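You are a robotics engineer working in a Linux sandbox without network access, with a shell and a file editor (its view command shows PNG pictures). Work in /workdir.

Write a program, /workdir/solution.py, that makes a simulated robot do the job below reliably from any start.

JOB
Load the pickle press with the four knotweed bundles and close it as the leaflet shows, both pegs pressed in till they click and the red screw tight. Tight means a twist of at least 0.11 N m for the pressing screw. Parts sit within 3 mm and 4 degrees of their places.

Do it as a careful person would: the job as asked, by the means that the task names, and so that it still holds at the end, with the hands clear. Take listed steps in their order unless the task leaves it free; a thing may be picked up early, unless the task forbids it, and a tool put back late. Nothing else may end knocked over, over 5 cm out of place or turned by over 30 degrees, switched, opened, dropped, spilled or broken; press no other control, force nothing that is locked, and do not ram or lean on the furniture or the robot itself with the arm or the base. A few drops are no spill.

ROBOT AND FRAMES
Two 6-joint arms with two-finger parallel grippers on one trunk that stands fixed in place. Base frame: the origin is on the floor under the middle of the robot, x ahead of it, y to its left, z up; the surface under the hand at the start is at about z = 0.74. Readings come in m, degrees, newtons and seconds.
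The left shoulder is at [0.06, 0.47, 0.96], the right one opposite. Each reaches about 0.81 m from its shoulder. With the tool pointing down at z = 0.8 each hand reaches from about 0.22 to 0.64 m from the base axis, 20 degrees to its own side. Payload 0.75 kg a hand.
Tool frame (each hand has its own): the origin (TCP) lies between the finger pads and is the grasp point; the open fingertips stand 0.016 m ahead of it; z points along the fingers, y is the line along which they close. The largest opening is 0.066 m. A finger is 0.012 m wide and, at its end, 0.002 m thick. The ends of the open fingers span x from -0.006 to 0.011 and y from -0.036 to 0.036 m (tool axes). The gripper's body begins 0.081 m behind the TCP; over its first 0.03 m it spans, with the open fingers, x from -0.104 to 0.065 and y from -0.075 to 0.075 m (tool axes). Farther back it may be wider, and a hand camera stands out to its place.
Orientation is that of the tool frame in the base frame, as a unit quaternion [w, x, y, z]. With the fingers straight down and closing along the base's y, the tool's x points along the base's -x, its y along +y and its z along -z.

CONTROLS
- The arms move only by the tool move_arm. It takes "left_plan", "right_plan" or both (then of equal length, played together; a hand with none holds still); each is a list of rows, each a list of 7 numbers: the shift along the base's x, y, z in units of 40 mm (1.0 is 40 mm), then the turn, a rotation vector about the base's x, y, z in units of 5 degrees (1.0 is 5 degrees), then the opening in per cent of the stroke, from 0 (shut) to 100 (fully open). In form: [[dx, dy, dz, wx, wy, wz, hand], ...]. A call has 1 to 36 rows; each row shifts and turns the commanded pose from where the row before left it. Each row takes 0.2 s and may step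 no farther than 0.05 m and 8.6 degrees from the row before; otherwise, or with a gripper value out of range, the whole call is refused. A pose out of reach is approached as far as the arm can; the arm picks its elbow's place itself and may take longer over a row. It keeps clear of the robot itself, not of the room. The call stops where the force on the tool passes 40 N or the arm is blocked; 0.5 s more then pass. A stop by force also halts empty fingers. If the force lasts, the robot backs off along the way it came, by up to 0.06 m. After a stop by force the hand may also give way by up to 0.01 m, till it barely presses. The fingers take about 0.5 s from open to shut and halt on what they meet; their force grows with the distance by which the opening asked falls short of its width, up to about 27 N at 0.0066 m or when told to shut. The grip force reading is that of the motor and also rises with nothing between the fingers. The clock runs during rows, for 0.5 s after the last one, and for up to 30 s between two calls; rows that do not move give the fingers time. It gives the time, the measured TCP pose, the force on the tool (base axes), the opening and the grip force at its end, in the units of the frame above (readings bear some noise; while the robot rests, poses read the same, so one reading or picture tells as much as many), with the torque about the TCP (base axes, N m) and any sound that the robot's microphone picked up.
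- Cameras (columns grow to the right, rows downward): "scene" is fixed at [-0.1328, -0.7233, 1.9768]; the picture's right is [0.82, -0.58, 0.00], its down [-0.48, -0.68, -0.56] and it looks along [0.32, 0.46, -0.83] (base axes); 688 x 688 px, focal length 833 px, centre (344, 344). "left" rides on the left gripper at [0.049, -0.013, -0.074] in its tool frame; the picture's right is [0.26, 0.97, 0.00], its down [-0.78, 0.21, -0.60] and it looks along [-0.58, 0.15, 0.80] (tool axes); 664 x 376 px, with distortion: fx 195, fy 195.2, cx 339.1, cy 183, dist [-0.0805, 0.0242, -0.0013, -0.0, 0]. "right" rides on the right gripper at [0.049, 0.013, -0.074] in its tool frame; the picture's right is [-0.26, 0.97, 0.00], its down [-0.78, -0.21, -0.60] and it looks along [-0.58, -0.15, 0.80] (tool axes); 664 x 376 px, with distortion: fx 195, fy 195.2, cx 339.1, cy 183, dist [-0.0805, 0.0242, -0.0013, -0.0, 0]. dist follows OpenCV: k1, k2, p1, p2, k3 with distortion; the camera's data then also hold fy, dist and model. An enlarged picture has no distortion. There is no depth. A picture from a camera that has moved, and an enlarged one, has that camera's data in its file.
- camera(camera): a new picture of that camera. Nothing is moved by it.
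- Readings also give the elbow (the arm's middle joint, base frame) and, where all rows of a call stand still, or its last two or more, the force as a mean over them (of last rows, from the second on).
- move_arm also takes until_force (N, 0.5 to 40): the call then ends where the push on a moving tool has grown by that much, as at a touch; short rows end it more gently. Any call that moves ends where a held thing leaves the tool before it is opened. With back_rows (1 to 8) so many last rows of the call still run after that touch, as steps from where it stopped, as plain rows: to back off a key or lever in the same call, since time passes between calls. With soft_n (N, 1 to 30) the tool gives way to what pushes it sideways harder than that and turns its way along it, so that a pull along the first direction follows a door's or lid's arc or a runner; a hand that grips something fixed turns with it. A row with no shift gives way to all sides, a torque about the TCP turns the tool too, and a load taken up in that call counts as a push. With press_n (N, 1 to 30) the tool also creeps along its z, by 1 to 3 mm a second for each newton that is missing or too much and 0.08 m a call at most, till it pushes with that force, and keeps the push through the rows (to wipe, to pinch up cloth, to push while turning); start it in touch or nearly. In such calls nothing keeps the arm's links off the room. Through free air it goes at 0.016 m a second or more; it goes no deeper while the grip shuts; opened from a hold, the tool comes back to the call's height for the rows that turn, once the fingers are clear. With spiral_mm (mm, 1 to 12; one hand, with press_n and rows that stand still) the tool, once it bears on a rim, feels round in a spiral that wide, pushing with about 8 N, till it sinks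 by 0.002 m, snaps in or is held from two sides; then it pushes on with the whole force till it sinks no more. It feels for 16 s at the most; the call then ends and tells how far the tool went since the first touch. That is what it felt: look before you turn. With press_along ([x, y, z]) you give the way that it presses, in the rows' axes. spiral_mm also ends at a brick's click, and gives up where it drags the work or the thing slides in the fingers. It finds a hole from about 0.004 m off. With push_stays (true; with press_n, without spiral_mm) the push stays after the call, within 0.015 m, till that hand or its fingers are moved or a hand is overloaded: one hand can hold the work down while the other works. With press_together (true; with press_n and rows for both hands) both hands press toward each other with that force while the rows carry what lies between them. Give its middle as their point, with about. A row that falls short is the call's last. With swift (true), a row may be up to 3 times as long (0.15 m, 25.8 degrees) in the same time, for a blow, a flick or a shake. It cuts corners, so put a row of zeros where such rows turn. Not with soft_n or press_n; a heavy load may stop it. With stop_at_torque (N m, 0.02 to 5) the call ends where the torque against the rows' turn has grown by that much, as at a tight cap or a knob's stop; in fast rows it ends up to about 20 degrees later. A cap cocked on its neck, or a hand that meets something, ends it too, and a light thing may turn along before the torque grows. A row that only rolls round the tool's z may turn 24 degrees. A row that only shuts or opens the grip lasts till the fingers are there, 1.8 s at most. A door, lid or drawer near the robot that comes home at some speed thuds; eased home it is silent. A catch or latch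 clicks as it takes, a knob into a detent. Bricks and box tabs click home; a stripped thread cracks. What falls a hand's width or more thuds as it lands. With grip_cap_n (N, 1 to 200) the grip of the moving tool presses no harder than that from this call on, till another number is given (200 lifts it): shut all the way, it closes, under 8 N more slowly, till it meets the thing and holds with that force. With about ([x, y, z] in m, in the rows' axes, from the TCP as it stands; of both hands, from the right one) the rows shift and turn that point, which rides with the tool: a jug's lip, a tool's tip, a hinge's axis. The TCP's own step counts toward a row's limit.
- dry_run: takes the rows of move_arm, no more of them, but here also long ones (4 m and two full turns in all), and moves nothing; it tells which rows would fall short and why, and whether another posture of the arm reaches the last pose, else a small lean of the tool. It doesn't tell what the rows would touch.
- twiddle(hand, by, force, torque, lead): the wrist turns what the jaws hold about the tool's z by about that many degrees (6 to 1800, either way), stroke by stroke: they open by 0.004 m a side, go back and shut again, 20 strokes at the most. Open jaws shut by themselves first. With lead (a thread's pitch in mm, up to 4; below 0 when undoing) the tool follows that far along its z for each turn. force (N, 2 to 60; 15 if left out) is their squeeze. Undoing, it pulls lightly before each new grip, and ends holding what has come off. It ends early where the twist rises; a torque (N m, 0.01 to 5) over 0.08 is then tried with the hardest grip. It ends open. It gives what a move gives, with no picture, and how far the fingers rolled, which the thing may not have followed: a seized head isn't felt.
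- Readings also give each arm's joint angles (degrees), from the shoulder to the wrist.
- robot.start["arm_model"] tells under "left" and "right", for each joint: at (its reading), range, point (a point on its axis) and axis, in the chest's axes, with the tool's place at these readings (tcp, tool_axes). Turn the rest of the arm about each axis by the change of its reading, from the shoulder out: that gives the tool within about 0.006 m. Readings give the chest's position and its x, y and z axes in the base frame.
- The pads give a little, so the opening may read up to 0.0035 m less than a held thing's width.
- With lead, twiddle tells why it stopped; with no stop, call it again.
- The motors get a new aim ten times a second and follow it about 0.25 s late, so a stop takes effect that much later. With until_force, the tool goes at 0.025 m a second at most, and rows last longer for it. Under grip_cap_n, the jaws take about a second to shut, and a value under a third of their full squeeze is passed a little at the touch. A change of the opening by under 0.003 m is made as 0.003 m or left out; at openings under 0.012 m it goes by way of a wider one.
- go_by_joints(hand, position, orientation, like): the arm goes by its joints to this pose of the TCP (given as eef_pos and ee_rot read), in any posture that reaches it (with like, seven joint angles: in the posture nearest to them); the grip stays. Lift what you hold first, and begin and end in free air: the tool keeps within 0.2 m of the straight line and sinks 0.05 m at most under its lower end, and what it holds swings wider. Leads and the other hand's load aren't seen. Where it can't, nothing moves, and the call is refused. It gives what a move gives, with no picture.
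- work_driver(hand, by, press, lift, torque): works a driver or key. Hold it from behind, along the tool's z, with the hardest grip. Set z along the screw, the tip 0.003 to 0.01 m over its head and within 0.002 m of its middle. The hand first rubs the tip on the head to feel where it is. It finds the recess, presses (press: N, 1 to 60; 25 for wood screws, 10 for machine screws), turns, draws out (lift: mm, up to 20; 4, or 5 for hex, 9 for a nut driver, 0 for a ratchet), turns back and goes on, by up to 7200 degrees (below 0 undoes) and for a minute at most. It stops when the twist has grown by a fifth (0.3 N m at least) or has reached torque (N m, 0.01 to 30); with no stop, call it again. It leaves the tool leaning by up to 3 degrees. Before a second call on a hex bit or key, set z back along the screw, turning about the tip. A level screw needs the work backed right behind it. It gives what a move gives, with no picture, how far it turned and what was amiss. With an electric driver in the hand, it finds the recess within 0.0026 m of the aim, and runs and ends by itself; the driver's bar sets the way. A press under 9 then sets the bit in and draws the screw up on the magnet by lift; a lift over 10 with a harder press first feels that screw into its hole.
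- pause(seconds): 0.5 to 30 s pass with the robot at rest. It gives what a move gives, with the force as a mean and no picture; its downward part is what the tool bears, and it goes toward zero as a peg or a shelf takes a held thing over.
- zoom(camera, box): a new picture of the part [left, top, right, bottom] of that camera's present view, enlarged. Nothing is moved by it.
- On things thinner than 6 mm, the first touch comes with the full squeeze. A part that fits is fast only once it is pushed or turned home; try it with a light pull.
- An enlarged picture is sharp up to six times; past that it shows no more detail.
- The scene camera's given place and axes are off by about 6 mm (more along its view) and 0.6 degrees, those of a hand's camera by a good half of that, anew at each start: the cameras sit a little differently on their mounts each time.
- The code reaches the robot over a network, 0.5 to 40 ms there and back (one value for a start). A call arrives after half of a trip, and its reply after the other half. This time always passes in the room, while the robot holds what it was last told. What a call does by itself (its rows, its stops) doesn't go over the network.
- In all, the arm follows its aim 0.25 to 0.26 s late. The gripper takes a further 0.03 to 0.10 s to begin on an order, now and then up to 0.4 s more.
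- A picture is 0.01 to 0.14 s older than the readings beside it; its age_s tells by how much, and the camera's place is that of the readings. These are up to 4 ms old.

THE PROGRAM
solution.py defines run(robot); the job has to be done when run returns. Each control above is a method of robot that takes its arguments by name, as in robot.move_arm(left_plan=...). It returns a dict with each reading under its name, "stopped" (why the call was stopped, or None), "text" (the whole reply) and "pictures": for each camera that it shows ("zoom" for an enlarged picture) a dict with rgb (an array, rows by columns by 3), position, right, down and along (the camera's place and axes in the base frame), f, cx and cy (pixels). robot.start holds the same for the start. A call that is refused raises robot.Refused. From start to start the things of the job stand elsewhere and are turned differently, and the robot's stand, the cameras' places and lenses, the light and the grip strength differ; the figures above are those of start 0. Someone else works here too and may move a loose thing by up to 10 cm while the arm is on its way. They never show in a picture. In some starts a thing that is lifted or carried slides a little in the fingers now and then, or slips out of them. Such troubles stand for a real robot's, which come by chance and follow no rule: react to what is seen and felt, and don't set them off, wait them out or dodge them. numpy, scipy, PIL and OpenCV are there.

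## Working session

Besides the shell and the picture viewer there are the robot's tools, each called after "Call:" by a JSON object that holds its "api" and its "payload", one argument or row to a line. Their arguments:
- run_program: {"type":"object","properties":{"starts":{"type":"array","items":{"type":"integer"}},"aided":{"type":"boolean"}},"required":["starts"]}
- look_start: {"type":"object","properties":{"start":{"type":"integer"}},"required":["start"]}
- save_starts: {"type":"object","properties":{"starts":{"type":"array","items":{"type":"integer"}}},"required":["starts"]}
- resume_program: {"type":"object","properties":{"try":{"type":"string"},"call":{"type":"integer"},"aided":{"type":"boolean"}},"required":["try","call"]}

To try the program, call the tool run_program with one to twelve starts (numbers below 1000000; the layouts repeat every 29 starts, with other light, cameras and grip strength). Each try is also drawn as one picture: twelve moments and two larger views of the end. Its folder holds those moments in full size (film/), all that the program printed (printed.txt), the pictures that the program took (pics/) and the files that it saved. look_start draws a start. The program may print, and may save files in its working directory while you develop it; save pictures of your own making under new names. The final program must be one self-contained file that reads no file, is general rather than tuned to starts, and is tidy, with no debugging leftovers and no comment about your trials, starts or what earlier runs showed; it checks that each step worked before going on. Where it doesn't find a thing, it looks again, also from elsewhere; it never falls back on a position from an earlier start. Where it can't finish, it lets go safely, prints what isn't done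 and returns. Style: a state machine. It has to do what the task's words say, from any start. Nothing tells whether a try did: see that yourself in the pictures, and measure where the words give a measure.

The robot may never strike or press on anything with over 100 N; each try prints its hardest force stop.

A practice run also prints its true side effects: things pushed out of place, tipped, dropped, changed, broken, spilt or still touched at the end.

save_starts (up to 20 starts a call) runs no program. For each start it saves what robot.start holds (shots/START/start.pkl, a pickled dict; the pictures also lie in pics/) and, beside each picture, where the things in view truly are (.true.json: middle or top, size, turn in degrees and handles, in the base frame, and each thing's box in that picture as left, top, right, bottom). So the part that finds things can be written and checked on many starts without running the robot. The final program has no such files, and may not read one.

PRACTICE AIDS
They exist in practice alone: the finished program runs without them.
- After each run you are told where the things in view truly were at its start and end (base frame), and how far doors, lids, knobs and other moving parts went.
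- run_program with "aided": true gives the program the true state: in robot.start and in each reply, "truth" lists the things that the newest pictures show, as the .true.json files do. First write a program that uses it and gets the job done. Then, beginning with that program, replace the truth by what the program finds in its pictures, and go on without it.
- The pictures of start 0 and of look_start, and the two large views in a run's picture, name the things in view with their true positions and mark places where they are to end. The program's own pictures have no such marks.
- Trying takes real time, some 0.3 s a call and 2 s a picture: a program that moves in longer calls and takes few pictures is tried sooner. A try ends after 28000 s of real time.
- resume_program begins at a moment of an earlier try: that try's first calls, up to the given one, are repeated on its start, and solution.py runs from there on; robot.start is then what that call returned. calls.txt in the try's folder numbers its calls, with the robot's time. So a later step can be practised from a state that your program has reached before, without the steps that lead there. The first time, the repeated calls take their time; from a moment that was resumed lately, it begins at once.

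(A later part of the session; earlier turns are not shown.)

```bash
cd /workdir; sed -n 1,420p src/i_job.py
```

```text
# ---------------------------------------------------------------- the job

class Seat:
    """A place in the tub's frame (mm), with the poses in which a part may be brought there.

    entry: how far over the seat the part first meets the press
    drops, rolls, aside: from what heights, how far tipped about its y and how far off in x it is let go
    """

    def __init__(self, x, z, entry, yaws=(0, 180), drops=(0,), rolls=(0,), aside=0):
        self.at, self.entry = shift(x, 0, z), entry
        ways = [(drop, roll, yaw) for roll in rolls for drop in drops for yaw in yaws]
        self.poses = np.array([shift(x + aside, 0, z + drop) @ spin(Y, roll) @ spin(UP, yaw)
                               for drop, roll, yaw in ways])
        self.surcharges = np.array([0.1 * (drop - drops[0]) + 0.05 * abs(roll) for drop, roll, _ in ways])


ALL_ROUND = range(0, 360, 15)
GRID_SEAT = Seat(0, 4, 62, drops=(3,))
BUNDLE_SEATS = ([Seat(x, 21.7, 58, drops=(8, 11), rolls=(-6, 6, 0), aside=-2.5 * np.sign(x)) for x in (60.5, -60.5)]
                + [Seat(x, 21.7, 58, drops=(8, 12, 17)) for x in (23, -23)])
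PLATE_SEAT = Seat(0, 35.4, 31, drops=(3,))
RIM_SEAT = Seat(0, 60.5, 5.5)
PEG_SEATS = [Seat(x, 78, 15.8, ALL_ROUND) for x in (LUG, -LUG)]
SCREW_SEAT = Seat(0, 108.5, 17.6, ALL_ROUND)
WING_GRASPS = [Grasp((0, 0, 0.6), 7, 56, 66, yaw) for yaw in (90, -90)]
COVERS = (GRID, PLATE, LID)
THREAD_PITCH = 4 * MM
TIGHT = 0.17


class State(Enum):
    SURVEY = "find the parts"
    TUB = "stand the tub within easy reach"
    GRID = "put the grid into the tub"
    BUNDLES = "lay the four bundles on the grid"
    PLATE = "put the plate on the bundles"
    LID = "put the lid on"
    PEGS = "press both pegs in till they click"
    SCREW = "put the screw into the lid"
    TIGHTEN = "tighten the screw"
    CLEAR = "take the hands away"
    DONE = "nothing"


LOADING = (State.GRID, State.BUNDLES, State.PLATE, State.LID)


class PressJob(Worker):
    """Each state's handler does one piece of work and returns the next state, or raises a Setback.

    A part counts as fitted once it has the tub as its carrier.
    """

    PATIENCE = 16
    MOST_STEPS = 150
    MOST_STRAIGHTENINGS = 7

    def __init__(self, robot):
        self.tub, self.lid = Thing("tub", TUB), Thing("lid", LID)
        self.grid, self.plate, self.screw = Thing("grid", GRID), Thing("plate", PLATE), Thing("screw", SCREW)
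        self.bundles = [Thing("bundle", BUNDLE) for _ in BUNDLE_SEATS]
        self.pegs = [Thing("peg", PEG) for _ in PEG_SEATS]
        super().__init__(robot, [
            Thing("leaflet", LEAFLET), Thing("press board", PRESS_BOARD), Thing("bundle board", BUNDLE_BOARD),
            self.tub, self.lid, self.grid, self.plate, self.screw, *self.bundles, *self.pegs])
        self.calibrated, self.clicked, self.straightenings = set(), set(), 0
        self.site, self.pending, self.moved_aside = None, State.GRID, set()
        self.handlers = {
            State.SURVEY: self.survey, State.TUB: self.place_tub, State.GRID: self.fit_grid,
            State.BUNDLES: self.fit_bundle, State.PLATE: self.fit_plate, State.LID: self.fit_lid,
            State.PEGS: self.fit_peg, State.SCREW: self.fit_screw, State.TIGHTEN: self.tighten,
            State.CLEAR: self.clear}

    def run(self):
        state, setbacks = State.SURVEY, 0
        for _ in range(self.MOST_STEPS):
            if state is State.DONE or setbacks >= self.PATIENCE:
                break
            try:
                if setbacks:
                    self.recover()
                if state not in (State.SURVEY, State.CLEAR):
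                    self.find()
                if self.tub_is_ill_placed(state):
                    self.pending, state = state, State.TUB
                state, setbacks = self.handlers[state](), 0
            except (Setback, self.robot.Refused, np.linalg.LinAlgError) as trouble:
                print(f"Trying to {state.value}: {trouble}")
                setbacks += 1
                self.fumbles += not isinstance(trouble, Slide)
        if state is State.DONE:
            print("The press is loaded and closed, both pegs have clicked and the screw is tight.")
        else:
            self.give_up(self.pending if state is State.TUB else state)

    def tub_is_ill_placed(self, state):
        """Whether the tub has strayed from its site while it is loaded, or stands where the screw can't be turned."""
        if state in LOADING:
            distance, angle = gap(self.site, self.tub.pose)
            return distance > 0.025 or angle > 12
        return state in (State.SCREW, State.TIGHTEN) and np.isinf(self.turning_efforts(self.tub.pose[None], 0)[0])

    def recover(self):
        """Get clear after a setback, in which the tub may have been nudged."""
        if self.tub.known and self.tub.carrier is None:
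            self.map.loosen(self.tub, spread((4, 4, 0), (0, 0, 2.5)))
        for hand in self.hands:
            if hand not in self.parked:
                self.map.loosen(hand, spread(2 * min(self.fumbles, 4), 0.3 * min(self.fumbles, 4)))
                with suppress(Setback):
                    self.retreat(hand)
                    self.uncover_tub(hand)

    def uncover_tub(self, hand):
        """Take a load out from over the tub, where it is in the cameras' way."""
        tub = self.tub.pose if self.tub.known else self.tub.last_seen
        if hand.load not in (None, self.tub) and norm((hand.load.pose - tub)[:2, 3]) < 0.14:
            homeward = unit((hand.arm.shoulder - hand.pose[:3, 3]) * [1, 1, 0])
            self.travel(hand, moved(hand.pose, 0.02 * UP + 0.14 * homeward))

    def give_up(self, state):
        """Set down what is held, at a free place if one can be had, and take the hands away."""
        for hand in self.hands:
            for way in (self.put_aside, self.put_aside, self.put_aside, self.put_down_here, self.park, self.park):
                with suppress(Setback, self.robot.Refused):
                    if bool(hand.load) != (way == self.park):
                        way(hand)
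        states = list(State)
        print("Not done: " + "; ".join(left.value for left in states[states.index(state):-2]))

    # -- steps common to all parts

    def loose(self, things):
        """Those things that are not fitted yet; if one of them is in a hand or in the tub, just that one."""
        things = [thing for thing in things if thing.carrier is not self.tub]
        return [thing for thing in things if thing.carrier or self.over_tub(thing)][:1] or things

    def over_tub(self, thing):
        return (abs(self.in_tub(thing)[:2, 3]) < [0.11, 0.054]).all()

    def in_tub(self, thing):
        return inverse(self.tub.pose) @ thing.pose

    def vacant(self, seats, things):
        return [seat for seat in seats
                if not any(thing.carrier is self.tub and gap(thing.local, seat.at)[0] < 12 * MM for thing in things)]

    def easiest(self, things, seat):
        """The thing that is most easily brought to a seat."""
        def cost(thing):
            planner = Planner(self.room(thing), self.hands, GRASPS[thing.shape])
            takes = planner.takes(thing)
            return min(planner.direct(takes, puts).cost, 12 + takes.min())

        if len(things) == 1:
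            return things[0]
        puts = Planner(self.room(), self.hands, GRASPS[things[0].shape]).puts(
            self.tub.pose @ seat.poses, seat.entry + 25, seat.surcharges)
        return min(things, key=cost)

    def over(self, hand, goal, height):
        """The tool pose that holds the load some mm over a pose in the tub's frame."""
        return self.tub.pose @ raised(goal, height) @ inverse(hand.load.local)

    def post_watcher(self, hand, tool):
        """Bring the other hand to where it sees the tub, and the load with the tool at a pose. Returns that hand."""
        watcher, at = self.other(hand), tool @ hand.load.local
        obstacles = hand.obstacles(tool)
        middle = (at[:3, 3] + apply(self.tub.pose, RIM_SEAT.at[:3, 3]) / 2) / 1.5
        tools, costs = self.posts(watcher, middle, Room(self.room_for(watcher).obstacles + obstacles + hand.burden(tool)))
        if len(tools) == 0:
            return None
        rays = unit(at[:3, 3] - (tools @ watcher.mount)[:, :3, 3])
        merits = (self.eyes.shares(watcher, tools, hand.load, at, obstacles)
                  + 1.5 * self.eyes.shares(watcher, tools, self.tub, self.tub.pose)
                  + np.minimum(norm(np.cross(rays, unit(at[:3, 3] - (tool @ hand.mount)[:3, 3]))), 0.85)
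                  + 0.4 * np.minimum(abs(rays @ tool[:3, 1]), 0.5))
        self.travel(watcher, tools[(merits - costs + self.whims(len(costs))).argmax()])
        self.look(watcher, self.tub)
        return watcher

    def see_tub(self, camera):
        """Bring a camera into step with the tub, by its rim and by the grid while that is in sight."""
        bare = self.grid.carrier is self.tub and sum(bundle.carrier is self.tub for bundle in self.bundles) < 2
        return any([self.eyes.observe(camera, self.tub), bare and self.eyes.observe(camera, self.grid, firm=True)])

    def sight(self, hand, watcher=None, hole=None):
        """Measure the load against the tub, or against a hole in it, with both hands' cameras."""
        def sees_tub(camera):
            if hole is not None:
                return self.eyes.pinpoint(camera, self.tub, apply(self.tub.pose, hole))
            return thing is self.lid or self.see_tub(camera)

        thing = hand.load
        load_seen, tub_seen = [self.see_load(hand, hand)], []
        if watcher:
            tub_seen.append(sees_tub(watcher))
            load_seen.append(self.see_load(watcher, hand))
        tub_seen.append(sees_tub(hand))
        if not any(load_seen) or thing.shape in COVERS and not (load_seen[-1] or self.fumbles > 2):
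            raise Setback(f"the {thing.name} is not to be made out in the fingers")
        if not any(tub_seen) and not (thing.shape in COVERS and self.fumbles > 0):
            raise Setback("the tub is not to be seen")

    def hover(self, hand, watcher, goal, height, tolerance, hole=None):
        """Hold the load lined up (within a tolerance, mm) some mm over a pose in the tub's frame."""
        thing = hand.load
        marks = thing.shape.bounds if hole is None else np.array([thing.shape.points[:, 2].min() * UP, 0 * UP])
        for attempt in range(7):
            level = height + (0 if attempt else 9)
            self.settle(hand, self.over(hand, goal, level + 14), self.over(hand, goal, level), tries=min(2 + attempt, 4))
            self.sight(hand, watcher, hole)
            distance, angle = gap(inverse(hand.grasp.tool), thing.local)
            if distance > 5 * MM or angle > 7:
                raise Slide(f"the {thing.name} has slid in the fingers")
            misses = (apply(self.in_tub(thing), marks) - apply(goal, marks)) / MM - level * UP
            if (attempt or tolerance > 2) and abs(misses * [1, 1, 0.3]).max() < tolerance * (0.85 + 0.15 * attempt):
                return
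        raise Setback(f"the {thing.name} could not be lined up")

    def bring(self, thing, seat, margin, tolerance, hole=None):
        """Fetch a thing and hold it a margin (mm) short of entering at its seat.

        Returns the hand, the watching hand if there is one, and the pose aimed at in the tub's frame.
        """
        plan = self.fetch(thing, self.tub.pose @ seat.poses, seat.entry + 25, seat.surcharges)
        hand, goal = plan.hand, seat.poses[plan.choice]
        height = seat.entry + margin - (goal[2, 3] - seat.at[2, 3]) / MM
        watcher = self.post_watcher(hand, self.over(hand, goal, height))
        if not watcher:
            self.park(self.other(hand))
        if thing.shape not in COVERS or not watcher:
            self.face(hand, self.tub, self.over(hand, goal, height + 20))
            self.look(hand, self.tub)
        self.travel(hand, self.over(hand, goal, height + 25))
        self.map.loosen(thing, spread((1.5, 0.1, 1.5), (0.3, 2, 0.3), hand.pose))
        self.hover(hand, watcher, goal, height, tolerance, hole)
        return hand, watcher, goal

    def enter_tub(self, hand, goal, heights):
        """Lower the load into the tub through some heights (mm) over its goal."""
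        if self.lower(hand, self.over(hand, goal, 0), heights, 5.5) > heights[-1] + 5.5:
            self.line(hand, raised(hand.pose, 15))
            raise Setback(f"the {hand.load.name} caught on the tub")

    def sits(self, thing, cameras, seat, within):
        """Look at a part at its seat, and count it as fitted if it is within (mm, degrees) of it. Tells which."""
        local = self.in_tub(thing)
        flat = moved(spin(UP, yaw_of(local)), np.r_[local[:2, 3], seat.at[2, 3]])
        self.map.enter(thing, self.tub.pose @ flat, spread((1.5, 1.5, 0.5), (0.7, 0.7, 1.5)), self.tub, self.tub)
        self.map.loosen(self.tub, spread((1, 1, 0), (0, 0, 0.6)))
        seen = any([self.see_tub(camera) and self.eyes.observe(camera, thing) for camera in cameras if camera])
        distance, angle = min((gap(thing.local, seat.at @ spin(UP, yaw)) for yaw in (0, 180)), key=lambda off: off[1])
        if not (seen and distance < within[0] * MM and angle < within[1]):
            self.map.enter(thing, thing.pose, spread(1, 1), beside=thing)
        return thing.carrier is self.tub

    def review(self, thing, hand, watcher, seat, within):
        """Make sure that a part that was just let go sits in its place."""
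        self.face(hand, thing, hand.pose, 1.0)
        if not self.sits(thing, (hand, watcher), seat, within):
            raise Setback(f"the {thing.name} does not sit in its place")

    def lay(self, hand, watcher, goal):
        """Let the load go at a pose in the tub's frame, just over its seat, so that nothing is dragged along."""
        marks = hand.load.shape.bounds
        for _ in range(3):
            self.settle(hand, self.over(hand, goal, 8), self.over(hand, goal, 0), within=0.8 * MM, tries=3)
            self.map.loosen(self.tub, spread((0.5, 0.5, 0), (0, 0, 0.3)))
            self.sight(hand, watcher)
            misses = (apply(self.in_tub(hand.load), marks) - apply(goal, marks)) / MM
            if abs(misses.mean(0) * [1, 1, 0.4]).max() < 0.8 and abs(misses[:, :2]).max() < 1.8:
                break
        else:
            if norm(misses.mean(0)[:2]) > 2.3 and self.fumbles < 3:
                raise Setback(f"the {hand.load.name} does not come to its place")
        self.let_go(hand)

    def fit_flat(self, thing, seat):
        """Put the grid or the plate into the tub."""
        hand, watcher, goal = self.bring(thing, seat, 11, 1.1)
        self.enter_tub(hand, goal, seat.entry - np.array([3, 9, 17]))
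        self.see_load(hand, hand)
        if angle_between(self.in_tub(thing)[:3, 2], UP) > 5:
            raise Setback(f"the {thing.name} is askew")
        self.enter_tub(hand, goal, [height for height in (32, 18, 6) if height < seat.entry - 17])
        self.sight(hand, watcher)
        self.lay(hand, watcher, goal)
        self.review(thing, hand, watcher, seat, (4.5, 3.5))

    # -- states

    def survey(self):
        for hand in self.hands:
            if hand not in self.calibrated:
                if not hand.calibrate() and self.fumbles < 4:
                    self.line(hand, moved(hand.pose, 0.025 * X))
                    raise Setback(f"the {hand.name} camera could not make out its fingers")
                self.calibrated.add(hand)
        self.find()
        return State.TUB

    def turning_efforts(self, sites, spare):
        """How awkward it would be to turn the screw with the tub at each of some sites, or a spare bit (m) farther."""
        wings = sites[:, None] @ [SCREW_SEAT.at @ spin(UP, yaw) @ WING_GRASPS[0].tool for yaw in (0, 120, 240)]
        return np.min([strain(hand, moved(wings, spare * unit((wings[..., :3, 3] - hand.arm.shoulder) * [1, 1, 0])), 50)
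                       for hand in self.hands], (0, 2))

    def efforts(self, sites):
        """How awkward the rest of the job would be with the tub at each of some sites."""
        home = pose(at=TABLE * UP)
        bundles = [bundle for bundle in self.bundles if bundle.carrier is not self.tub]
        steps = [(self.grid, GRID_SEAT), *zip(bundles, self.vacant(BUNDLE_SEATS, self.bundles)),
                 (self.plate, PLATE_SEAT), (self.lid, RIM_SEAT), *zip(self.pegs, PEG_SEATS), (self.screw, SCREW_SEAT)]
        steps = [(thing, seat) for thing, seat in steps if thing.carrier is not self.tub and thing in self.things]
        total = np.minimum(2 * self.turning_efforts(sites, 0.015), 200)
        for thing, seat in steps:
            press = Room([(TUB, home)] + [(GRID, home @ GRID_SEAT.at)] * (thing.shape is BUNDLE))
            planner = Planner(press, self.hands, GRASPS[thing.shape])
            takes = np.minimum(Planner(self.room(thing), self.hands, planner.grasps).takes(thing), 8)
            goals = seat.poses[::2] if thing.shape.period == 360 else seat.poses[-2:]
            fits = np.array([planner.misfits[g] + planner.place_cost(home @ goals[0], g) if np.isfinite(misfit)
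                             else np.inf for g, misfit in enumerate(planner.misfits)])
            usable = np.isfinite(fits)
            tools = sites[:, None, None] @ goals[:, None] @ planner.tools[usable]
            costs = [strain(hand, tools, seat.entry + 25) + (fits + take)[usable] for hand, take in zip(self.hands, takes)]
            total += np.minimum(np.min(costs, (0, 2, 3)), 30)
        return total

    def place_tub(self):
        """Choose the tub's site. Things that lie there are moved aside first, one at a time."""
        tub = self.tub
        movable = [thing for thing in self.things if thing.shape in GRASPS and thing.carrier is None
                   and thing is not tub and thing not in self.moved_aside]
        sites = self.stages(tub, range(-110, 81, 27), range(-90, 91, 30), 20, movable)
        sites = np.vstack([tub.pose[None], sites[:len(sites) // 2]])
        footprints = apply(sites, TUB.skin)
        gaps = np.array([Room([(thing.shape, thing.pose)]).leeway(footprints) for thing in movable]
                        + [self.room(tub, *movable).leeway(footprints)])
        in_the_way = gaps[:-1] < ELBOW_ROOM
        in_the_way[:, 0] = False
        efforts = self.efforts(sites) + 10 * np.exp(-gaps[-1] / (25 * MM))
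        efforts += np.where(in_the_way, 8, 7 * np.exp(-gaps[:-1] / (25 * MM))).sum(0)
        best, extra = efforts.argmin(), efforts - efforts.min()
        bearable = 6 + 3 * self.fumbles ** 2 + 8 * (self.grid.carrier is tub)
        if tub.carrier is None and extra[0] >= bearable and in_the_way[:, best].any():
            self.move_aside(movable[in_the_way[:, best].argmax()], sites[best])
            return State.TUB
        if tub.carrier is not None or extra[0] >= bearable:
            free = 1 + np.flatnonzero(~in_the_way[:, 1:].any(0))
            sites = np.vstack([sites[free], sites[free] @ spin(UP, 180)])
            plan = self.fetch(tub, sites, 32, np.tile(extra[free], 2))
            self.set_down(plan.hand, sites[plan.choice])
            self.face(plan.hand, tub, plan.hand.pose)
            self.look(plan.hand, tub)
        self.site = tub.pose
        return self.pending

    def move_aside(self, thing, site):
        """Take a thing away from the tub's site to where it will be handy."""
        stages = self.stages(thing)
        gaps = Room([(TUB, site)]).leeway(apply(stages, thing.shape.skin))
        if not (gaps > 0.035).any():
            self.moved_aside.add(thing)
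            raise Setback(f"there is no other place for the {thing.name}")
        stages, gaps = stages[gaps > 0.035], gaps[gaps > 0.035]
        plan = self.fetch(thing, stages, 32, 20 * abs(gaps - 0.08))
        self.set_down(plan.hand, stages[plan.choice])
        self.moved_aside.add(thing)

    def fit_grid(self):
        self.fit_flat(self.grid, GRID_SEAT)
        return State.BUNDLES

    def fit_bundle(self):
        seats, bundles = self.vacant(BUNDLE_SEATS, self.bundles), self.loose(self.bundles)
        if not seats:
            settled = self.straightenings > self.MOST_STRAIGHTENINGS or self.bundles_lie_right()
            return State.PLATE if settled else State.BUNDLES
        bundle = self.easiest(bundles, seats[0])
        if bundle.carrier is None and self.over_tub(bundle):
            hand = self.inspect(bundle, [self.tub])
            self.see_tub(hand)
            seat = min(seats, key=lambda seat: gap(seat.at, self.in_tub(bundle))[0])
            if (abs((self.in_tub(bundle) - seat.at)[:3, 3]) < np.array([9, 12, 5]) * MM).all():
                if not self.sits(bundle, [hand], seat, self.bundle_tolerance()):
                    self.straighten(bundle, seat)
                return State.BUNDLES
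        hand, watcher, goal = self.bring(bundle, seats[0], 7, 2.5)
        self.enter_tub(hand, goal, (38, 22, 8))
        self.lay_bundle(hand, watcher, goal, seats[0])
        return State.BUNDLES

    def lay_bundle(self, hand, watcher, goal, seat):
        """Let a bundle go over its bay, allowing for how it slides off fingers that are tipped."""
        bundle, slant = hand.load, self.tub.pose[:3, 0] @ hand.pose[:3, 2]
        self.sight(hand, watcher)
        self.lay(hand, watcher, moved(goal, (seat.at[0, 3] - 5 * MM * slant - goal[0, 3]) * X))
        self.review(bundle, hand, watcher, seat, self.bundle_tolerance())

    def bundle_tolerance(self):
        """How far (mm, degrees) a bundle may seem to lie off; less is asked the more has been tried."""
        return np.add((2.3, 3.3), 0.12 * self.straightenings)

    def bundles_lie_right(self):
        """Look over all four bundles. Those that are off their places count as loose again."""
        hand = self.inspect(self.tub, self.bundles)
        seats = [min(BUNDLE_SEATS, key=lambda seat: gap(seat.at, bundle.local)[0]) for bundle in self.bundles]
        within = self.bundle_tolerance() + 0.3
        if all([self.sits(bundle, [hand], seat, within) for bundle, seat in zip(self.bundles, seats)]):
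            return True
        self.straightenings += 0.5
        misses = np.array([(self.in_tub(bundle) - seat.at)[:2, 3] for bundle, seat in zip(self.bundles, seats)])
        common = (misses.max(0) + misses.min(0)) / 2
        if norm(misses - common).max() < min(norm(misses).max() - 0.7 * MM, within[0] * MM):
            self.shove_grid(-self.tub.pose[:3, :2] @ common)
        return False
```

```bash
cd /workdir; sed -n 420,640p src/i_job.py
```

```text
        return False

    def shove_grid(self, by):
        """Slide the grid, with the bundles on it, by the fingertips on its tab."""
        hand, tips = self.touch(self.grid, self.tub, fingertip_grasps(GRID, (-12, 0, 12), np.eye(4)))
        start = hand.pose
        for more in range(5):
            self.line(hand, moved(raised(tips, -5), by + more * MM * unit(by)))
            if (hand.pose - start)[:3, 3] @ unit(by) > norm(by):
                break
        self.line(hand, raised(hand.pose, 50))
        for thing in (self.grid, *self.bundles):
            self.map.enter(thing, moved(thing.pose, by), spread((1.5, 1.5, 0), 0), beside=self.tub, carrier=self.tub)

    def straighten(self, bundle, seat):
        """Set right a bundle that lies in its bay but off its place."""
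        planner = Planner(self.room(bundle), self.hands, BAY_GRASPS)
        goals = self.tub.pose @ seat.poses
        plan = planner.direct(3 * planner.takes(bundle), planner.puts(goals, 30, seat.surcharges))
        self.straightenings += 1
        if self.straightenings > self.MOST_STRAIGHTENINGS:
            print("A bundle lies in its bay but could not be brought quite to its place.")
            self.map.enter(bundle, bundle.pose, spread(0, 0), beside=bundle, carrier=self.tub)
            return
        if np.isinf(plan.cost):
            raise Setback("no hand can straighten the bundle")
        hand = plan.hand
        self.take(plan, bundle, 12)
        revised = self.onward(hand, goals, 30, seat.surcharges)
        goal = seat.poses[(revised if np.isfinite(revised.cost) else plan).choice]
        self.lay_bundle(hand, self.post_watcher(hand, hand.pose), goal, seat)

    def fit_plate(self):
        self.fit_flat(self.plate, PLATE_SEAT)
        return State.LID

    def lid_is_down(self):
        """Whether all of the lid's lip has sunk into the tub."""
        local = self.in_tub(self.lid)
        highest = apply(local, block(79, 49, (0, 0)))[:, 2].max()
        return highest < RIM_SEAT.at[2, 3] + 2.7 * MM and angle_between(local[:3, 2], UP) < 1.6

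    def fit_lid(self):
        tub, lid = self.tub, self.lid
        hand, watcher, goal = self.bring(lid, RIM_SEAT, 10, 1.3)
        self.line(hand, self.over(hand, goal, 5))
        hand.arm.feel(-hand.local[2, :3], 8, 4)
        self.check(hand)
        for _ in range(2):
            self.map.loosen(lid, spread(0.5, 1))
            self.sight(hand, watcher)
            if self.lid_is_down():
                break
        else:
            self.map.loosen(tub, spread((7, 7, 0), (0, 0, 3)))
            self.line(hand, raised(hand.pose, 30))
            raise Setback("the lid did not sink into the tub")
        self.let_go(hand)
        self.map.loosen(lid, spread(1, 0.7))
        seen = [self.eyes.observe(camera, lid) for camera in (watcher, hand) if camera]
        if not (any(seen) and self.lid_is_down()):
            raise Setback("the lid does not sit in its place")
        level = moved(spin(UP, yaw_of(lid.pose @ inverse(goal))), np.r_[lid.pose[:2, 3], tub.pose[2, 3]])
        self.map.enter(tub, level, spread((1, 1, 1.5), 0.7), beside=lid)
        tub.shape = LIDDED_TUB
        self.things.remove(lid)
        return State.PEGS

    def plug(self, thing, seat):
        """Bring a peg or the screw to its hole and put its tip in. Returns what bring does."""
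        hole = seat.at[:3, 3] + (seat.entry * MM + thing.shape.points[:, 2].min()) * UP
        hand, watcher, goal = self.bring(thing, seat, 5, 0.9, hole)
        for _ in range(3):
            heights = seat.entry - np.array([0, 3, 6, 9])
            if self.lower(hand, self.over(hand, goal, 0), heights) < seat.entry - 3.5:
                return hand, watcher, goal
            self.hover(hand, watcher, goal, seat.entry + 5, 0.9, hole)
        raise Setback(f"the {thing.name} did not find its hole")

    def push_till_click(self, hand, target):
        """Push straight down over a tool pose, harder and harder and with a wiggle. Tells whether a click was heard."""
        arm = hand.arm
        arm.heard = ""
        for force in range(6, 28, 3):
            forces = 3.5 * (force > 10) * np.array([X, Y, -X, -Y, 0 * X]) - force * UP
            there = moved(target, (hand.pose[2, 3] - target[2, 3]) * UP)
            pushed = arm.push(hand.as_read(there), forces @ hand.local[:3, :3])
            clicked = "snap" in arm.heard or "click" in arm.heard
            if clicked or not pushed or hand.pose[2, 3] < target[2, 3] - 9 * MM:
                break
        arm.resync()
        self.check(hand)
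        return clicked

    def make_sure_it_is_in(self, hand, watcher, seat):
        """Keep hold of a peg or the screw, and lift it off, unless it is seen to stand in its hole."""
        thing = hand.load
        self.map.loosen(thing, spread((2, 0.2, 2), (1, 8, 1), hand.pose))
        self.map.loosen(self.tub, spread((2, 2, 0), (0, 0, 1.5)))
        with suppress(Setback):
            self.sight(hand, watcher)
            local = self.in_tub(thing)
            if angle_between(local[:3, 2], UP) < 12 and local[2, 3] < seat.at[2, 3] + (seat.entry - 4) * MM:
                return
        self.line(hand, raised(hand.pose, 25))
        raise Setback(f"the {thing.name} did not go into its hole")

    def stand_in_hole(self, thing, seat, hand, watcher):
        """Let go of a peg or the screw in its hole, and see that it stands there."""
        self.let_go(hand)
        local = self.in_tub(thing)
        upright = moved(spin(UP, yaw_of(local)), np.r_[seat.at[:2, 3], local[2, 3]])
        self.map.enter(thing, self.tub.pose @ upright, spread((0.7, 0.7, 2.5), 2.5), beside=self.tub, carrier=self.tub)
        self.map.loosen(self.tub, spread((3, 3, 0), (0, 0, 2)))
        seen = [self.eyes.observe(camera, self.tub) and self.eyes.observe(camera, thing)
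                for camera in (watcher, hand) if camera]
        return any(seen) and gap(thing.local, seat.at)[0] < 12 * MM

    def press_peg(self, peg):
        """Press a peg that stands in its hole home with the fingertips."""
        hand, tips = self.touch(peg, self.tub, fingertip_grasps(PEG, range(-24, 25, 12), np.eye(4)))
        clicked = self.push_till_click(hand, raised(tips, -5))
        depth = tips[2, 3] - hand.pose[2, 3]
        self.line(hand, raised(hand.pose, 45))
        peg.local = moved(peg.local, -depth * UP)
        self.map.loosen(peg, spread((0.5, 0.5, 2), 1))
        self.map.loosen(self.tub, spread((3, 3, 0), (0, 0, 2)))
        self.look(hand, self.tub)
        if not clicked and not (self.eyes.observe(hand, peg) and peg.local[2, 3] < PEG_SEATS[0].at[2, 3] + 2 * MM):
            raise Setback("the peg did not click")
        self.clicked.add(peg)

    def fit_peg(self):
        standing = [peg for peg in self.pegs if peg.carrier is self.tub and peg not in self.clicked]
        seats = self.vacant(PEG_SEATS, self.pegs)
        if standing:
            self.press_peg(standing[0])
        elif seats:
            peg = self.easiest(self.loose(self.pegs), seats[0])
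            hand, watcher, goal = self.plug(peg, seats[0])
            if self.push_till_click(hand, self.over(hand, goal, 0)):
                self.clicked.add(peg)
            else:
                self.make_sure_it_is_in(hand, watcher, seats[0])
            if not self.stand_in_hole(peg, seats[0], hand, watcher) and peg not in self.clicked:
                self.map.forget(peg)
                raise Setback("the peg does not stand in its hole")
        return State.PEGS if standing or seats else State.SCREW

    def fit_screw(self):
        hand, watcher, goal = self.plug(self.screw, SCREW_SEAT)
        if self.lower(hand, self.over(hand, goal, 0), (5, 2, -1, -4, -7), (6, 5, 4, 4, 4)) > 5:
            raise Setback("the screw stuck in its hole")
        hand.arm.resync()
        if not self.stand_in_hole(self.screw, SCREW_SEAT, hand, watcher):
            self.map.forget(self.screw)
            raise Setback("the screw does not stand in its hole")
        return State.TIGHTEN

    def screw_axis(self):
        return self.tub.pose @ moved(spin(UP, yaw_of(self.screw.local)), self.screw.local[2, 3] * UP)

    def tighten(self):
        """Turn the screw by its wings, half a turn at a time, till it holds against the twist."""
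        tub, screw = self.tub, self.screw
        options = [(strain(hand, self.screw_axis() @ grasp.tool, 50), hand, grasp.tool) for hand in self.hands
                   for grasp in WING_GRASPS
                   if -166 < hand.arm.postures(hand.as_read(self.screw_axis() @ grasp.tool))[5] < 16]
        if not options:
            raise Setback("no hand reaches the screw from above")
        _, hand, wings = min(options, key=lambda option: option[0])
        arm = hand.arm
        self.park(self.other(hand))
        self.retreat(hand)
        arm.grip(Arm.OPEN)
        self.face(hand, tub, raised(self.screw_axis() @ wings, 50))
        self.look(hand, tub)
        self.travel(hand, raised(self.screw_axis() @ wings, 42))
        self.look(hand, tub)
        self.map.loosen(screw, spread((0.3, 0.3, 1), (0.5, 0.5, 3)))
        if not self.eyes.observe(hand, screw):
            raise Setback("the screw is not to be made out")
        self.settle(hand, raised(self.screw_axis() @ wings, 36), raised(self.screw_axis() @ wings, 21))
        push = 2 * MM
        for _ in range(14):
            self.line(hand, self.screw_axis() @ wings)
            if abs(arm.grip(0) - 55.5 * MM) > 3 * MM:
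                arm.grip(Arm.OPEN)
                raise Setback("the fingers did not close on the screw's wings")
            start, before = arm.posture[5], tub.pose
            held = inverse(hand.pose) @ screw.pose
            degrees = min(180, 140 - start)
            tight = arm.twist(arm.commanded @ shift(x=2.6), degrees, THREAD_PITCH * degrees / 360 + push, TIGHT)
            at = hand.pose @ held
            arm.grip(Arm.OPEN)
            self.map.loosen(tub, spread((2, 2, 0), (0, 0, 5)))
            self.look(hand, tub)
            along = (yaw_of(before) - yaw_of(tub.pose) + 180) % 360 - 180
            sunk = THREAD_PITCH * (arm.posture[5] - start - along) / 360
            screw.local = moved(spin(UP, yaw_of(inverse(tub.pose) @ at)), (screw.local[2, 3] - sunk) * UP)
            self.map.loosen(screw, spread((0.3, 0.3, 1), (0.5, 0.5, 2)))
            self.eyes.observe(hand, screw)
            if tight and screw.local[2, 3] < SCREW_SEAT.at[2, 3] - 7 * MM:
                self.line(hand, raised(hand.pose, 45))
                return State.CLEAR
            push = min(push + 4 * MM * (along > 5), 10 * MM)
            wings = wings if arm.posture[5] < 16 else spin(UP, 180) @ wings
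            self.check(hand, arm.follow([arm.postures(hand.as_read(raised(self.screw_axis() @ wings, 3)))]))
        raise Setback("the screw does not get tight")

    def clear(self):
        for hand in self.hands:
            self.park(hand)
        return State.DONE


def run(robot):
    PressJob(robot).run()
```

```bash
cd /workdir; cat src/h_skills.py
```

```text
# ---------------------------------------------------------------- handling things

ELBOW_ROOM = 18 * MM


class Worker:
    """Finds, takes, carries and sets down the things on the table."""

    def __init__(self, robot, things):
        self.robot, self.things = robot, things
        self.hands = [Hand(robot, side) for side in ("left", "right")]
        self.scene = Camera(robot, "scene", camera_pose(robot.start["pictures"]["scene"]))
        self.eyes = Eyes([self.scene, *self.hands], things)
        self.map = self.eyes.map
        self.parked, self.blocked_spots = set(), []
        self.fumbles, self.chance = 0, np.random.default_rng(0)

    def other(self, hand):
        return self.hands[1 - self.hands.index(hand)]

    def whims(self, count):
        """Random costs that grow with every failure, so that a step is not tried in the same way over and over."""
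        return self.chance.uniform(0, 0.15 * self.fumbles, count)

    def station(self):
        """The frame on the table midway between the boards, with its y towards the bundle board."""
        left, right = (next(thing.pose[:3, 3] for thing in self.things if thing.shape is shape) for shape in BOARDS)
        return pose(align(Y, (left - right) * [1, 1, 0]), np.r_[(left + right)[:2] / 2, TABLE])

    def room(self, *ignored):
        """The room for planning with both arms folded away, and without some things."""
        obstacles = [(ROBOT_BODY, np.eye(4))]
        if all(thing.known for thing in self.things if thing.shape in BOARDS):
            obstacles.append((NEXT_TABLE, self.station()))
        for thing in self.things:
            if not isinstance(thing.root, Hand) and thing not in ignored and thing.root not in ignored:
                at = thing.pose if thing.known else thing.last_seen if thing.local is None else None
                obstacles += [] if at is None else [(thing.shape, at)]
        return Room(obstacles)

    def room_for(self, hand):
        """All that is in a hand's way just now."""
        other = self.other(hand)
        return Room(self.room().obstacles + other.obstacles(other.pose) + other.burden(other.pose))

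    def clearances(self, hand, tools, room=None):
        """The least gap that a hand and its load would have at some tool poses; minus infinity out of reach."""
        gaps = np.full(len(tools), -np.inf)
        within = hand.arm.slack(hand.arm.postures(hand.as_read(tools))) > -3
        opening = max(hand.arm.width, hand.arm.opening)
        gaps[within] = (room or self.room_for(hand)).clearance(tools[within], opening, hand.load_points())
        return gaps

    # -- moving

    def check(self, hand, got_through=True):
        """Make sure after a move that it was not stopped and that the load is still there."""
        load = hand.load
        if load and hand.arm.width < max(0.9 * hand.grasp.width - 6 * MM, 0.5 * MM):
            self.map.forget(load)
            hand.load, load.last_seen[2, 3] = None, TABLE + load.shape.rest[2, 3]
            raise Setback(f"the {load.name} slipped out of the fingers")
        if not got_through:
            raise Setback(f"the {hand.name} arm was held back: {hand.arm.trouble}")

    def line(self, hand, target):
        self.check(hand, hand.arm.line(hand.as_read(target)))

    def settle(self, hand, start, target, **limits):
        self.check(hand, hand.arm.settle(hand.as_read(start), hand.as_read(target), **limits))

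    def retreat(self, hand):
        """Draw a hand out from among things, upwards or backwards."""
        back, options = -hand.pose[:3, 2], []
        for way in (UP, unit(UP + back), back):
            tools = np.array([moved(hand.pose, mm * MM * way) for mm in range(0, 121, 10)])
            gaps = np.minimum(self.clearances(hand, tools), 14 * MM)
            end = gaps.argmax()
            options.append((gaps[end] + 3 * np.minimum(gaps[:end + 1], MM).sum() - 3 * MM * (end + 1), end, tools[end]))
        _, end, target = max(options, key=lambda option: option[0])
        if end:
            self.line(hand, target)

    def travel(self, hand, target):
        self.parked.discard(hand)
        hand.arm.trim = np.zeros(6)
        try:
            corners = free_way(self.room_for(hand), hand, target)
        except Setback:
            self.retreat(hand)
            corners = free_way(self.room_for(hand), hand, target)
        self.check(hand, hand.arm.follow(corners + corners[-1:] * 2))

    def park(self, hand):
        """Fold an arm back, off the table and out of the scene camera's way."""
        if hand not in self.parked:
            inward = -np.sign(hand.arm.shoulder[1])
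            rest = moved(spin(UP, 80 * inward) @ DOWN, hand.arm.shoulder + [0.03, 0.23 * inward, 0.04])
            self.travel(hand, hand.true(rest))
            self.parked.add(hand)

    # -- looking

    def look(self, hand, thing):
        """See a loose thing from where a hand is. If it is no longer in its place, look round for it."""
        if self.eyes.observe(hand, thing):
            return
        middle = thing.pose[:2, 3]
        self.map.forget(thing)
        self.eyes.search(hand, [thing], np.array([middle - 0.13, middle + 0.13]))
        raise Setback(f"the {thing.name} is not where it was")

    def face(self, hand, thing, near, toll=2.0):
        """Go to a free pose about a working pose from which a hand sees a thing well; toll weighs its distance."""
        across = unit(near[:3, 1] * [1, 1, 0])
        offsets = np.array([up * UP + side * across + ahead * np.cross(UP, across) for up in (0, 0.03, 0.07, 0.12)
                            for side in np.linspace(-0.1, 0.1, 5) for ahead in np.linspace(-0.12, 0.12, 7)])
        tools = np.array([moved(near, offset) for offset in offsets])
        free = self.clearances(hand, tools) > 6 * MM
        if not free.any():
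            raise Setback(f"the {hand.name} hand has nowhere to look from")
        merits = self.eyes.shares(hand, tools[free], thing, thing.pose) - toll * norm(offsets[free])
        self.travel(hand, tools[free][merits.argmax()])

    def posts(self, hand, point, room, slopes=(30, 42, 54)):
        """Free poses from which an empty hand's camera bears on a point, and how awkward each is."""
        bearing = np.degrees(np.arctan2(*(point - hand.arm.shoulder)[1::-1]))
        options = [(abs(swing) / 300 + abs(slope - 42) / 100 + distance / 500,
                    moved(spin(UP, bearing + swing) @ spin(Y, slope - 75) @ DOWN, point)
                    @ spin(Y, -15) @ shift(z=-distance - 74) @ spin(Y, 15) @ shift(-49, 0, 74))
                   for swing in range(-60, 61, 20) for slope in slopes for distance in (150, 190, 240)]
        costs, tools = (np.array(part) for part in zip(*options))
        hand.arm.opening = Arm.OPEN
        free = self.clearances(hand, tools, room) > 35 * MM
        return tools[free], costs[free]

    def overlook(self, sights):
        """Bring an empty hand to where it looks down best on some (thing, pose) pairs. Returns that hand."""
        options = []
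        for hand in self.hands:
            if not hand.load:
                tools, costs = self.posts(hand, np.r_[sights[0][1][:2, 3], TABLE + 0.04], self.room(), (42, 54, 66, 78))
                shares = np.mean([self.eyes.shares(hand, tools, thing, at) for thing, at in sights], axis=0)
                costs += self.whims(len(costs)) - 2 * tools[:, 2, 3] - 2.5 * shares + 0.2 * (hand in self.parked)
                options += [(cost, hand, tool) for cost, tool in zip(costs, tools)]
        if not options:
            raise Setback(f"no hand can look at the {sights[0][0].name}")
        _, hand, tool = min(options, key=lambda option: option[0])
        self.park(self.other(hand))
        self.travel(hand, tool)
        return hand

    def inspect(self, thing, contents=()):
        """Take a fresh look at a loose thing, from where its contents show too. Returns the hand that looked."""
        hand = self.overlook([(part, part.pose) for part in (thing, *contents)])
        self.map.loosen(thing, spread((3, 3, 1), 3))
        self.look(hand, thing)
        return hand

    def lookouts(self):
        """The hands and free tool poses from which to look down on the table."""
        found = []
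        for hand in self.hands:
            if not hand.load:
                shoulder, hand.arm.opening = hand.arm.shoulder, Arm.OPEN
                tools = np.array([
                    moved(spin(UP, bearing), shoulder) @ shift(reach, 0, rise) @ spin(UP, swing) @ spin(Y, -tilt) @ DOWN
                    for bearing in -np.sign(shoulder[1]) * np.arange(-20, 61, 16) for reach in (250, 330, 410, 490)
                    for rise in (-30, 30) for swing in (-70, -35, 0, 35, 70) for tilt in (0, 20)])
                found.append((hand, tools[self.clearances(hand, tools, self.room()) > 40 * MM]))
        return found

    def likelihoods(self, thing, spots):
        """How likely a missing thing is to lie at each of some spots."""
        if thing.last_seen is not None:
            return 0.03 + np.exp(-(norm(spots[:, :2] - thing.last_seen[:2, 3]) / 0.12) ** 2)
        return np.where((spots[:, 1] > 0) == (thing.shape in (BUNDLE, BUNDLE_BOARD, GRID)), 1, 0.25)

    def find(self):
        """Look for all things whose places are not known: with the scene camera, on and in others, then all round."""
        def missing():
            return [thing for thing in self.things if thing.local is None]

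        if not missing():
            return
        for hand in self.hands:
            if not hand.load:
                self.park(hand)
        leniency = min(0.1 + 0.02 * self.fumbles, 0.25)
        self.eyes.search(self.scene, missing(), WORK_AREA, leniency)
        for thing in missing():
            room, at = self.room(thing), thing.last_seen
            if at is not None and (self.fumbles > 1 or room.leeway(apply(at, thing.shape.skin)) < 5 * MM):
                self.eyes.rummage(self.overlook([(thing, at)]), thing, room, leniency - 0.04)
        if not missing():
            return
        spots = np.array([(x, y, TABLE + 0.015) for x in np.arange(0.26, 0.85, 0.04) for y in np.arange(-0.62, 0.67, 0.04)])
        views = [(hand, tool, chances) for hand, tools in self.lookouts()
                 for tool, chances in zip(tools, self.eyes.chances(hand, tools, spots))]
        reaches = np.min([norm(spots[:, :2] - hand.arm.shoulder[:2]) for hand in self.hands], axis=0)
        unsearched = self.chance.uniform(1 / (1 + self.fumbles), 1, len(spots)) * np.clip((0.8 - reaches) / 0.15, 0.1, 1)
        for _ in range(min(8, len(views))):
            weights = unsearched * sum(self.likelihoods(thing, spots) for thing in missing())
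            hand, tool, chances = views.pop(np.argmax([view[2] @ weights for view in views]))
            self.park(self.other(hand))
            self.travel(hand, tool)
            shown = spots[chances > 0, :2]
            if self.eyes.search(hand, missing(), np.array([shown.min(0) - 0.04, shown.max(0) + 0.04]), leniency):
                return
            unsearched *= 1 - 0.9 * chances
        raise Setback("not found: " + ", ".join(thing.name for thing in missing()))

    # -- taking and letting go

    def take(self, plan, thing, lift=25):
        """Pick a thing up as planned, by some mm, and see how it lies in the fingers."""
        hand, grasp = plan.hand, plan.grasp

        def tool(back):
            return backed(thing.pose @ grasp.tool, back)

        self.park(self.other(hand))
        self.retreat(hand)
        hand.arm.grip(grasp.opening)
        thing.misses.append((hand, thing.pose @ grasp.tool))
        self.face(hand, thing, tool(70), 1.5)
        self.look(hand, thing)
        self.travel(hand, tool(45))
        self.settle(hand, tool(45), tool(28), within=2 * MM, tries=2)
        self.look(hand, thing)
        self.settle(hand, tool(32), tool(18), within=MM, tries=4)
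        self.line(hand, tool(0))
        if norm(hand.arm.lag()) > 4 * MM:
            self.line(hand, tool(45))
            self.map.loosen(thing, spread((4, 4, 1), (1, 1, 6)))
            raise Setback(f"the fingers met something on the way to the {thing.name}")
        self.eyes.observe(hand, thing)
        seen = inverse(hand.pose) @ thing.pose
        width = hand.arm.grip(0)
        if not -4.5 < (width - grasp.width) / MM < 4 + 0.35 * grasp.askew or width < 0.5 * MM:
            hand.arm.grip(max(grasp.opening, width + 5 * MM))
            self.line(hand, tool(45))
            self.map.loosen(thing, spread((8, 8, 1), (2, 2, 10)))
            raise Setback(f"the fingers did not close on the {thing.name} as they should")
        thing.misses.clear()
        planned = inverse(grasp.tool)
        hand.grasp, self.fumbles = copy(grasp), 0
        self.hold(hand, thing, nudged(planned, twist_to(planned, seen) * [1, 0, 1, 0, 1, 0]) @ grasp.snap)
        self.map.loosen(thing, spread(0.1 * grasp.askew, (0, 0, 0.3 * grasp.askew)))
        self.line(hand, raised(hand.pose, lift))
        self.see_load(hand, hand)

    def hold(self, hand, thing, local):
        """Note that the fingers have closed on a thing, about at a pose in the tool frame."""
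        play = 1.2 + 0.04 / thing.shape.radius
        self.map.enter(thing, hand.pose @ local, spread((1, 0.5, 1), play, hand.pose), beside=hand, carrier=hand)
        hand.load = thing

    def see_load(self, camera, hand):
        """Measure how a hand's load lies in its fingers. Tells whether the camera could make it out."""
        self.map.loosen(hand.load, spread((0.35, 0.1, 0.35), (0.2, 0.4, 0.2), hand.pose))
        return self.eyes.observe(camera, hand.load)

    def lower(self, hand, target, heights, give=3.0):
        """Go down through some heights (mm) over a tool pose till the hand trails by give (mm). Tells its height."""
        for height, most in np.broadcast(heights, give):
            self.line(hand, raised(target, height))
            if -hand.arm.lag()[2] > most * MM:
                break
        return (hand.pose[2, 3] - target[2, 3]) / MM

    def release(self, hand):
        """Open the fingers. The load stays on the map as a loose thing."""
        self.map.enter(hand.load, hand.load.pose, spread(0, 0), beside=hand.load)
        hand.load = None
        hand.arm.grip(max(hand.grasp.freed, hand.arm.width + 4 * MM))

    def let_go(self, hand):
        tool = hand.pose
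        self.release(hand)
        self.line(hand, backed(tool, 45))

    def stages(self, thing, xs=range(-130, 121, 42), ys=range(-480, 481, 48), step=30, ignored=()):
        """Poses in which a thing would lie flat on the table or a board, free of all but some ignored things."""
        shape, station, found = thing.shape, self.station(), []
        for x in xs:
            for y in ys:
                for yaw in range(0, shape.period, step):
                    at = station @ shift(x, y) @ spin(UP, yaw) @ shape.rest
                    outline = apply(at, grown(shape.skin, 10 * MM))
                    heights = self.eyes.support(outline)
                    if (np.ptp(heights) == 0 and apply(inverse(station), outline)[:, 0].min() > -0.17
                            and all(norm(at[:2, 3] - spot) > 0.025 for spot in self.blocked_spots)):
                        found.append(moved(at, UP * (heights[0] - TABLE)))
        found = np.reshape(found, (-1, 4, 4))
        leeway = self.room(thing, *ignored).leeway(apply(found, shape.skin))
        found = found[leeway >= min(ELBOW_ROOM, leeway.max(initial=0) - 4 * MM)]
        return np.vstack([found, found @ spin(UP, 180)]) if shape.period == 180 else found

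    def set_down(self, hand, goal):
        """Lay the load down at a free place."""
        thing = hand.load

        def tool(height):
            return raised(goal @ inverse(thing.local), height)

        self.park(self.other(hand))
        self.travel(hand, tool(32))
        self.see_load(hand, hand)
        self.settle(hand, tool(32), tool(18), within=2 * MM, tries=2)
        self.see_load(hand, hand)
        if self.lower(hand, tool(0), (8, 4, 0, -3, -6, -9, -12), (5, 5, 3, 3, 3, 3, 3)) > 5 + len(self.blocked_spots):
            self.blocked_spots.append(goal[:2, 3])
            self.line(hand, tool(32))
            raise Setback(f"the {thing.name} met something on the way down")
        self.map.loosen(thing, spread((0, 0, 2), 0))
        self.map.touch(thing, goal[2, 3])
        self.line(hand, hand.pose)
        self.let_go(hand)
        thing.local = pose(goal[:3, :3], np.r_[thing.pose[:2, 3], goal[2, 3]])
        self.map.loosen(thing, spread((3, 3, 0.5), (1, 1, 4)))

    def onward(self, hand, goals, lift, surcharges=0):
        """The plan for putting a load, as it now lies in the fingers, at one of some goals."""
        hand.grasp.tool = inverse(hand.load.local)
        planner = Planner(self.room(), [hand], [hand.grasp])
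        planner.misfits[:] = 0
        return planner.direct(0, planner.puts(goals, lift, surcharges))

    def put_aside(self, hand):
        """Set a load down near the middle of the table: flat if that can be done, or else from an upright hand."""
        load, stages = hand.load, self.stages(hand.load)
        upright = pose((DOWN @ load.local)[:3, :3])
        rise = -apply(upright, load.shape.points)[:, 2].min() - load.shape.rest[2, 3]
        anyhow = [moved(spin(UP, yaw_of(stage)) @ upright, stage[:3, 3] + rise * UP) for stage in stages]
        for goals in (stages, np.reshape(anyhow, (-1, 4, 4))):
            plan = self.onward(hand, goals, 32, 8 * norm(goals[:, :2, 3] - self.station()[:2, 3]))
            if np.isfinite(plan.cost):
                return self.set_down(hand, goals[plan.choice])
        raise Setback(f"there is no place to put the {load.name} down")

    def put_down_here(self, hand):
        """Lower a load onto whatever is under it."""
        with suppress(Setback):
            self.lower(hand, hand.pose, range(-6, -200, -6), 5)
        if hand.load:
            self.let_go(hand)

    def first_leg(self, thing, goals, lift, surcharges, toll):
        """How best to take a loose thing towards one of some goals, and where to set it down on the way, if at all.

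        Setting it down has to save more than the toll.
        """
        for grasps in (GRASPS[thing.shape], [grasp.narrowed() for grasp in GRASPS[thing.shape]]):
            planner = Planner(self.room(thing), self.hands, grasps)
            takes, puts = planner.takes(thing), planner.puts(goals, lift, surcharges)
            plan = planner.direct(takes, puts)
            if plan.cost >= 6.5 and np.isfinite(takes).any() and np.isfinite(puts[0]).any():
                stages = self.stages(thing)
                relay = planner.relay(takes, puts, stages, 30 + 50 * norm(stages[:, :2, 3] - goals[0, :2, 3]))
                if relay.cost + toll < plan.cost:
                    return relay, stages[relay.choice]
            if np.isfinite(plan.cost):
                return plan, None
        if self.fumbles % 2 and np.isinf(takes).all():
            self.rescue(thing)
        else:
            self.inspect(thing)
        raise Setback(f"no hand could bring the {thing.name} to its place")

    def rescue(self, thing):
        """Move a thing that none of its proper grasps can get at to a free place, or else draw it nearer."""
        grasps = RESCUE_GRASPS.get(thing.shape, GRASPS[thing.shape])
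        plan = Planner(self.room(thing), self.hands, grasps).handiest(thing)
        light = thing.shape not in (TUB, LIDDED_TUB)
        if np.isfinite(plan.cost) and not (light and self.fumbles % 6 == 5):
            self.take(plan, thing)
            self.put_aside(plan.hand)
        elif light:
            hand, tips = self.touch(thing, thing, fingertip_grasps(thing.shape, range(-63, 64, 9), thing.shape.rest))
            pull = 0.045 * unit((hand.arm.shoulder - tips[:3, 3]) * [1, 1, 0])
            self.map.forget(thing)
            thing.last_seen = moved(thing.last_seen, 0.7 * pull)
            self.line(hand, moved(raised(tips, -6), pull))
            self.line(hand, raised(hand.pose, 50))

    def touch(self, thing, landmark, grasps):
        """Set a hand's shut fingertips on a thing, going by a landmark. Returns the hand and its pose at the touch."""
        plan = Planner(self.room(thing), self.hands, grasps).handiest(thing)
        if np.isinf(plan.cost):
            raise Setback(f"no hand can get at the {thing.name}")
        hand = plan.hand

        def tips(height):
            return raised(thing.pose @ plan.grasp.tool, height)

        self.park(self.other(hand))
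        self.face(hand, landmark, tips(50))
        self.look(hand, landmark)
        hand.arm.grip(2 * MM)
        self.travel(hand, tips(26))
        self.look(hand, landmark)
        self.settle(hand, tips(24), tips(10))
        self.lower(hand, tips(0), (2, -1, -4))
        return hand, tips(0)

    def fetch(self, thing, goals, lift, surcharges=0):
        """Get a thing into a hand that can put it at one of some goals, by way of the table if need be."""
        for hand in self.hands:
            if hand.load is thing and self.fumbles < 3:
                self.see_load(hand, hand)
                plan = self.onward(hand, goals, lift, surcharges)
                if plan.cost < 12:
                    return plan
            if hand.load:
                self.put_aside(hand)
        for toll in (1, 4, 10):
            plan, stage = self.first_leg(thing, goals, lift, surcharges, toll)
            self.take(plan, thing)
            if stage is not None:
                self.set_down(plan.hand, stage)
                continue
            revised = self.onward(plan.hand, goals, lift, surcharges)
            if np.isfinite(revised.cost):
                return revised
            distance, angle = gap(plan.grasp.tool, revised.grasp.tool)
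            if toll > 1 and distance < 4 * MM and angle < 9:
                return plan
            self.put_aside(plan.hand)
        raise Setback(f"the {thing.name} does not come to lie handily")
```

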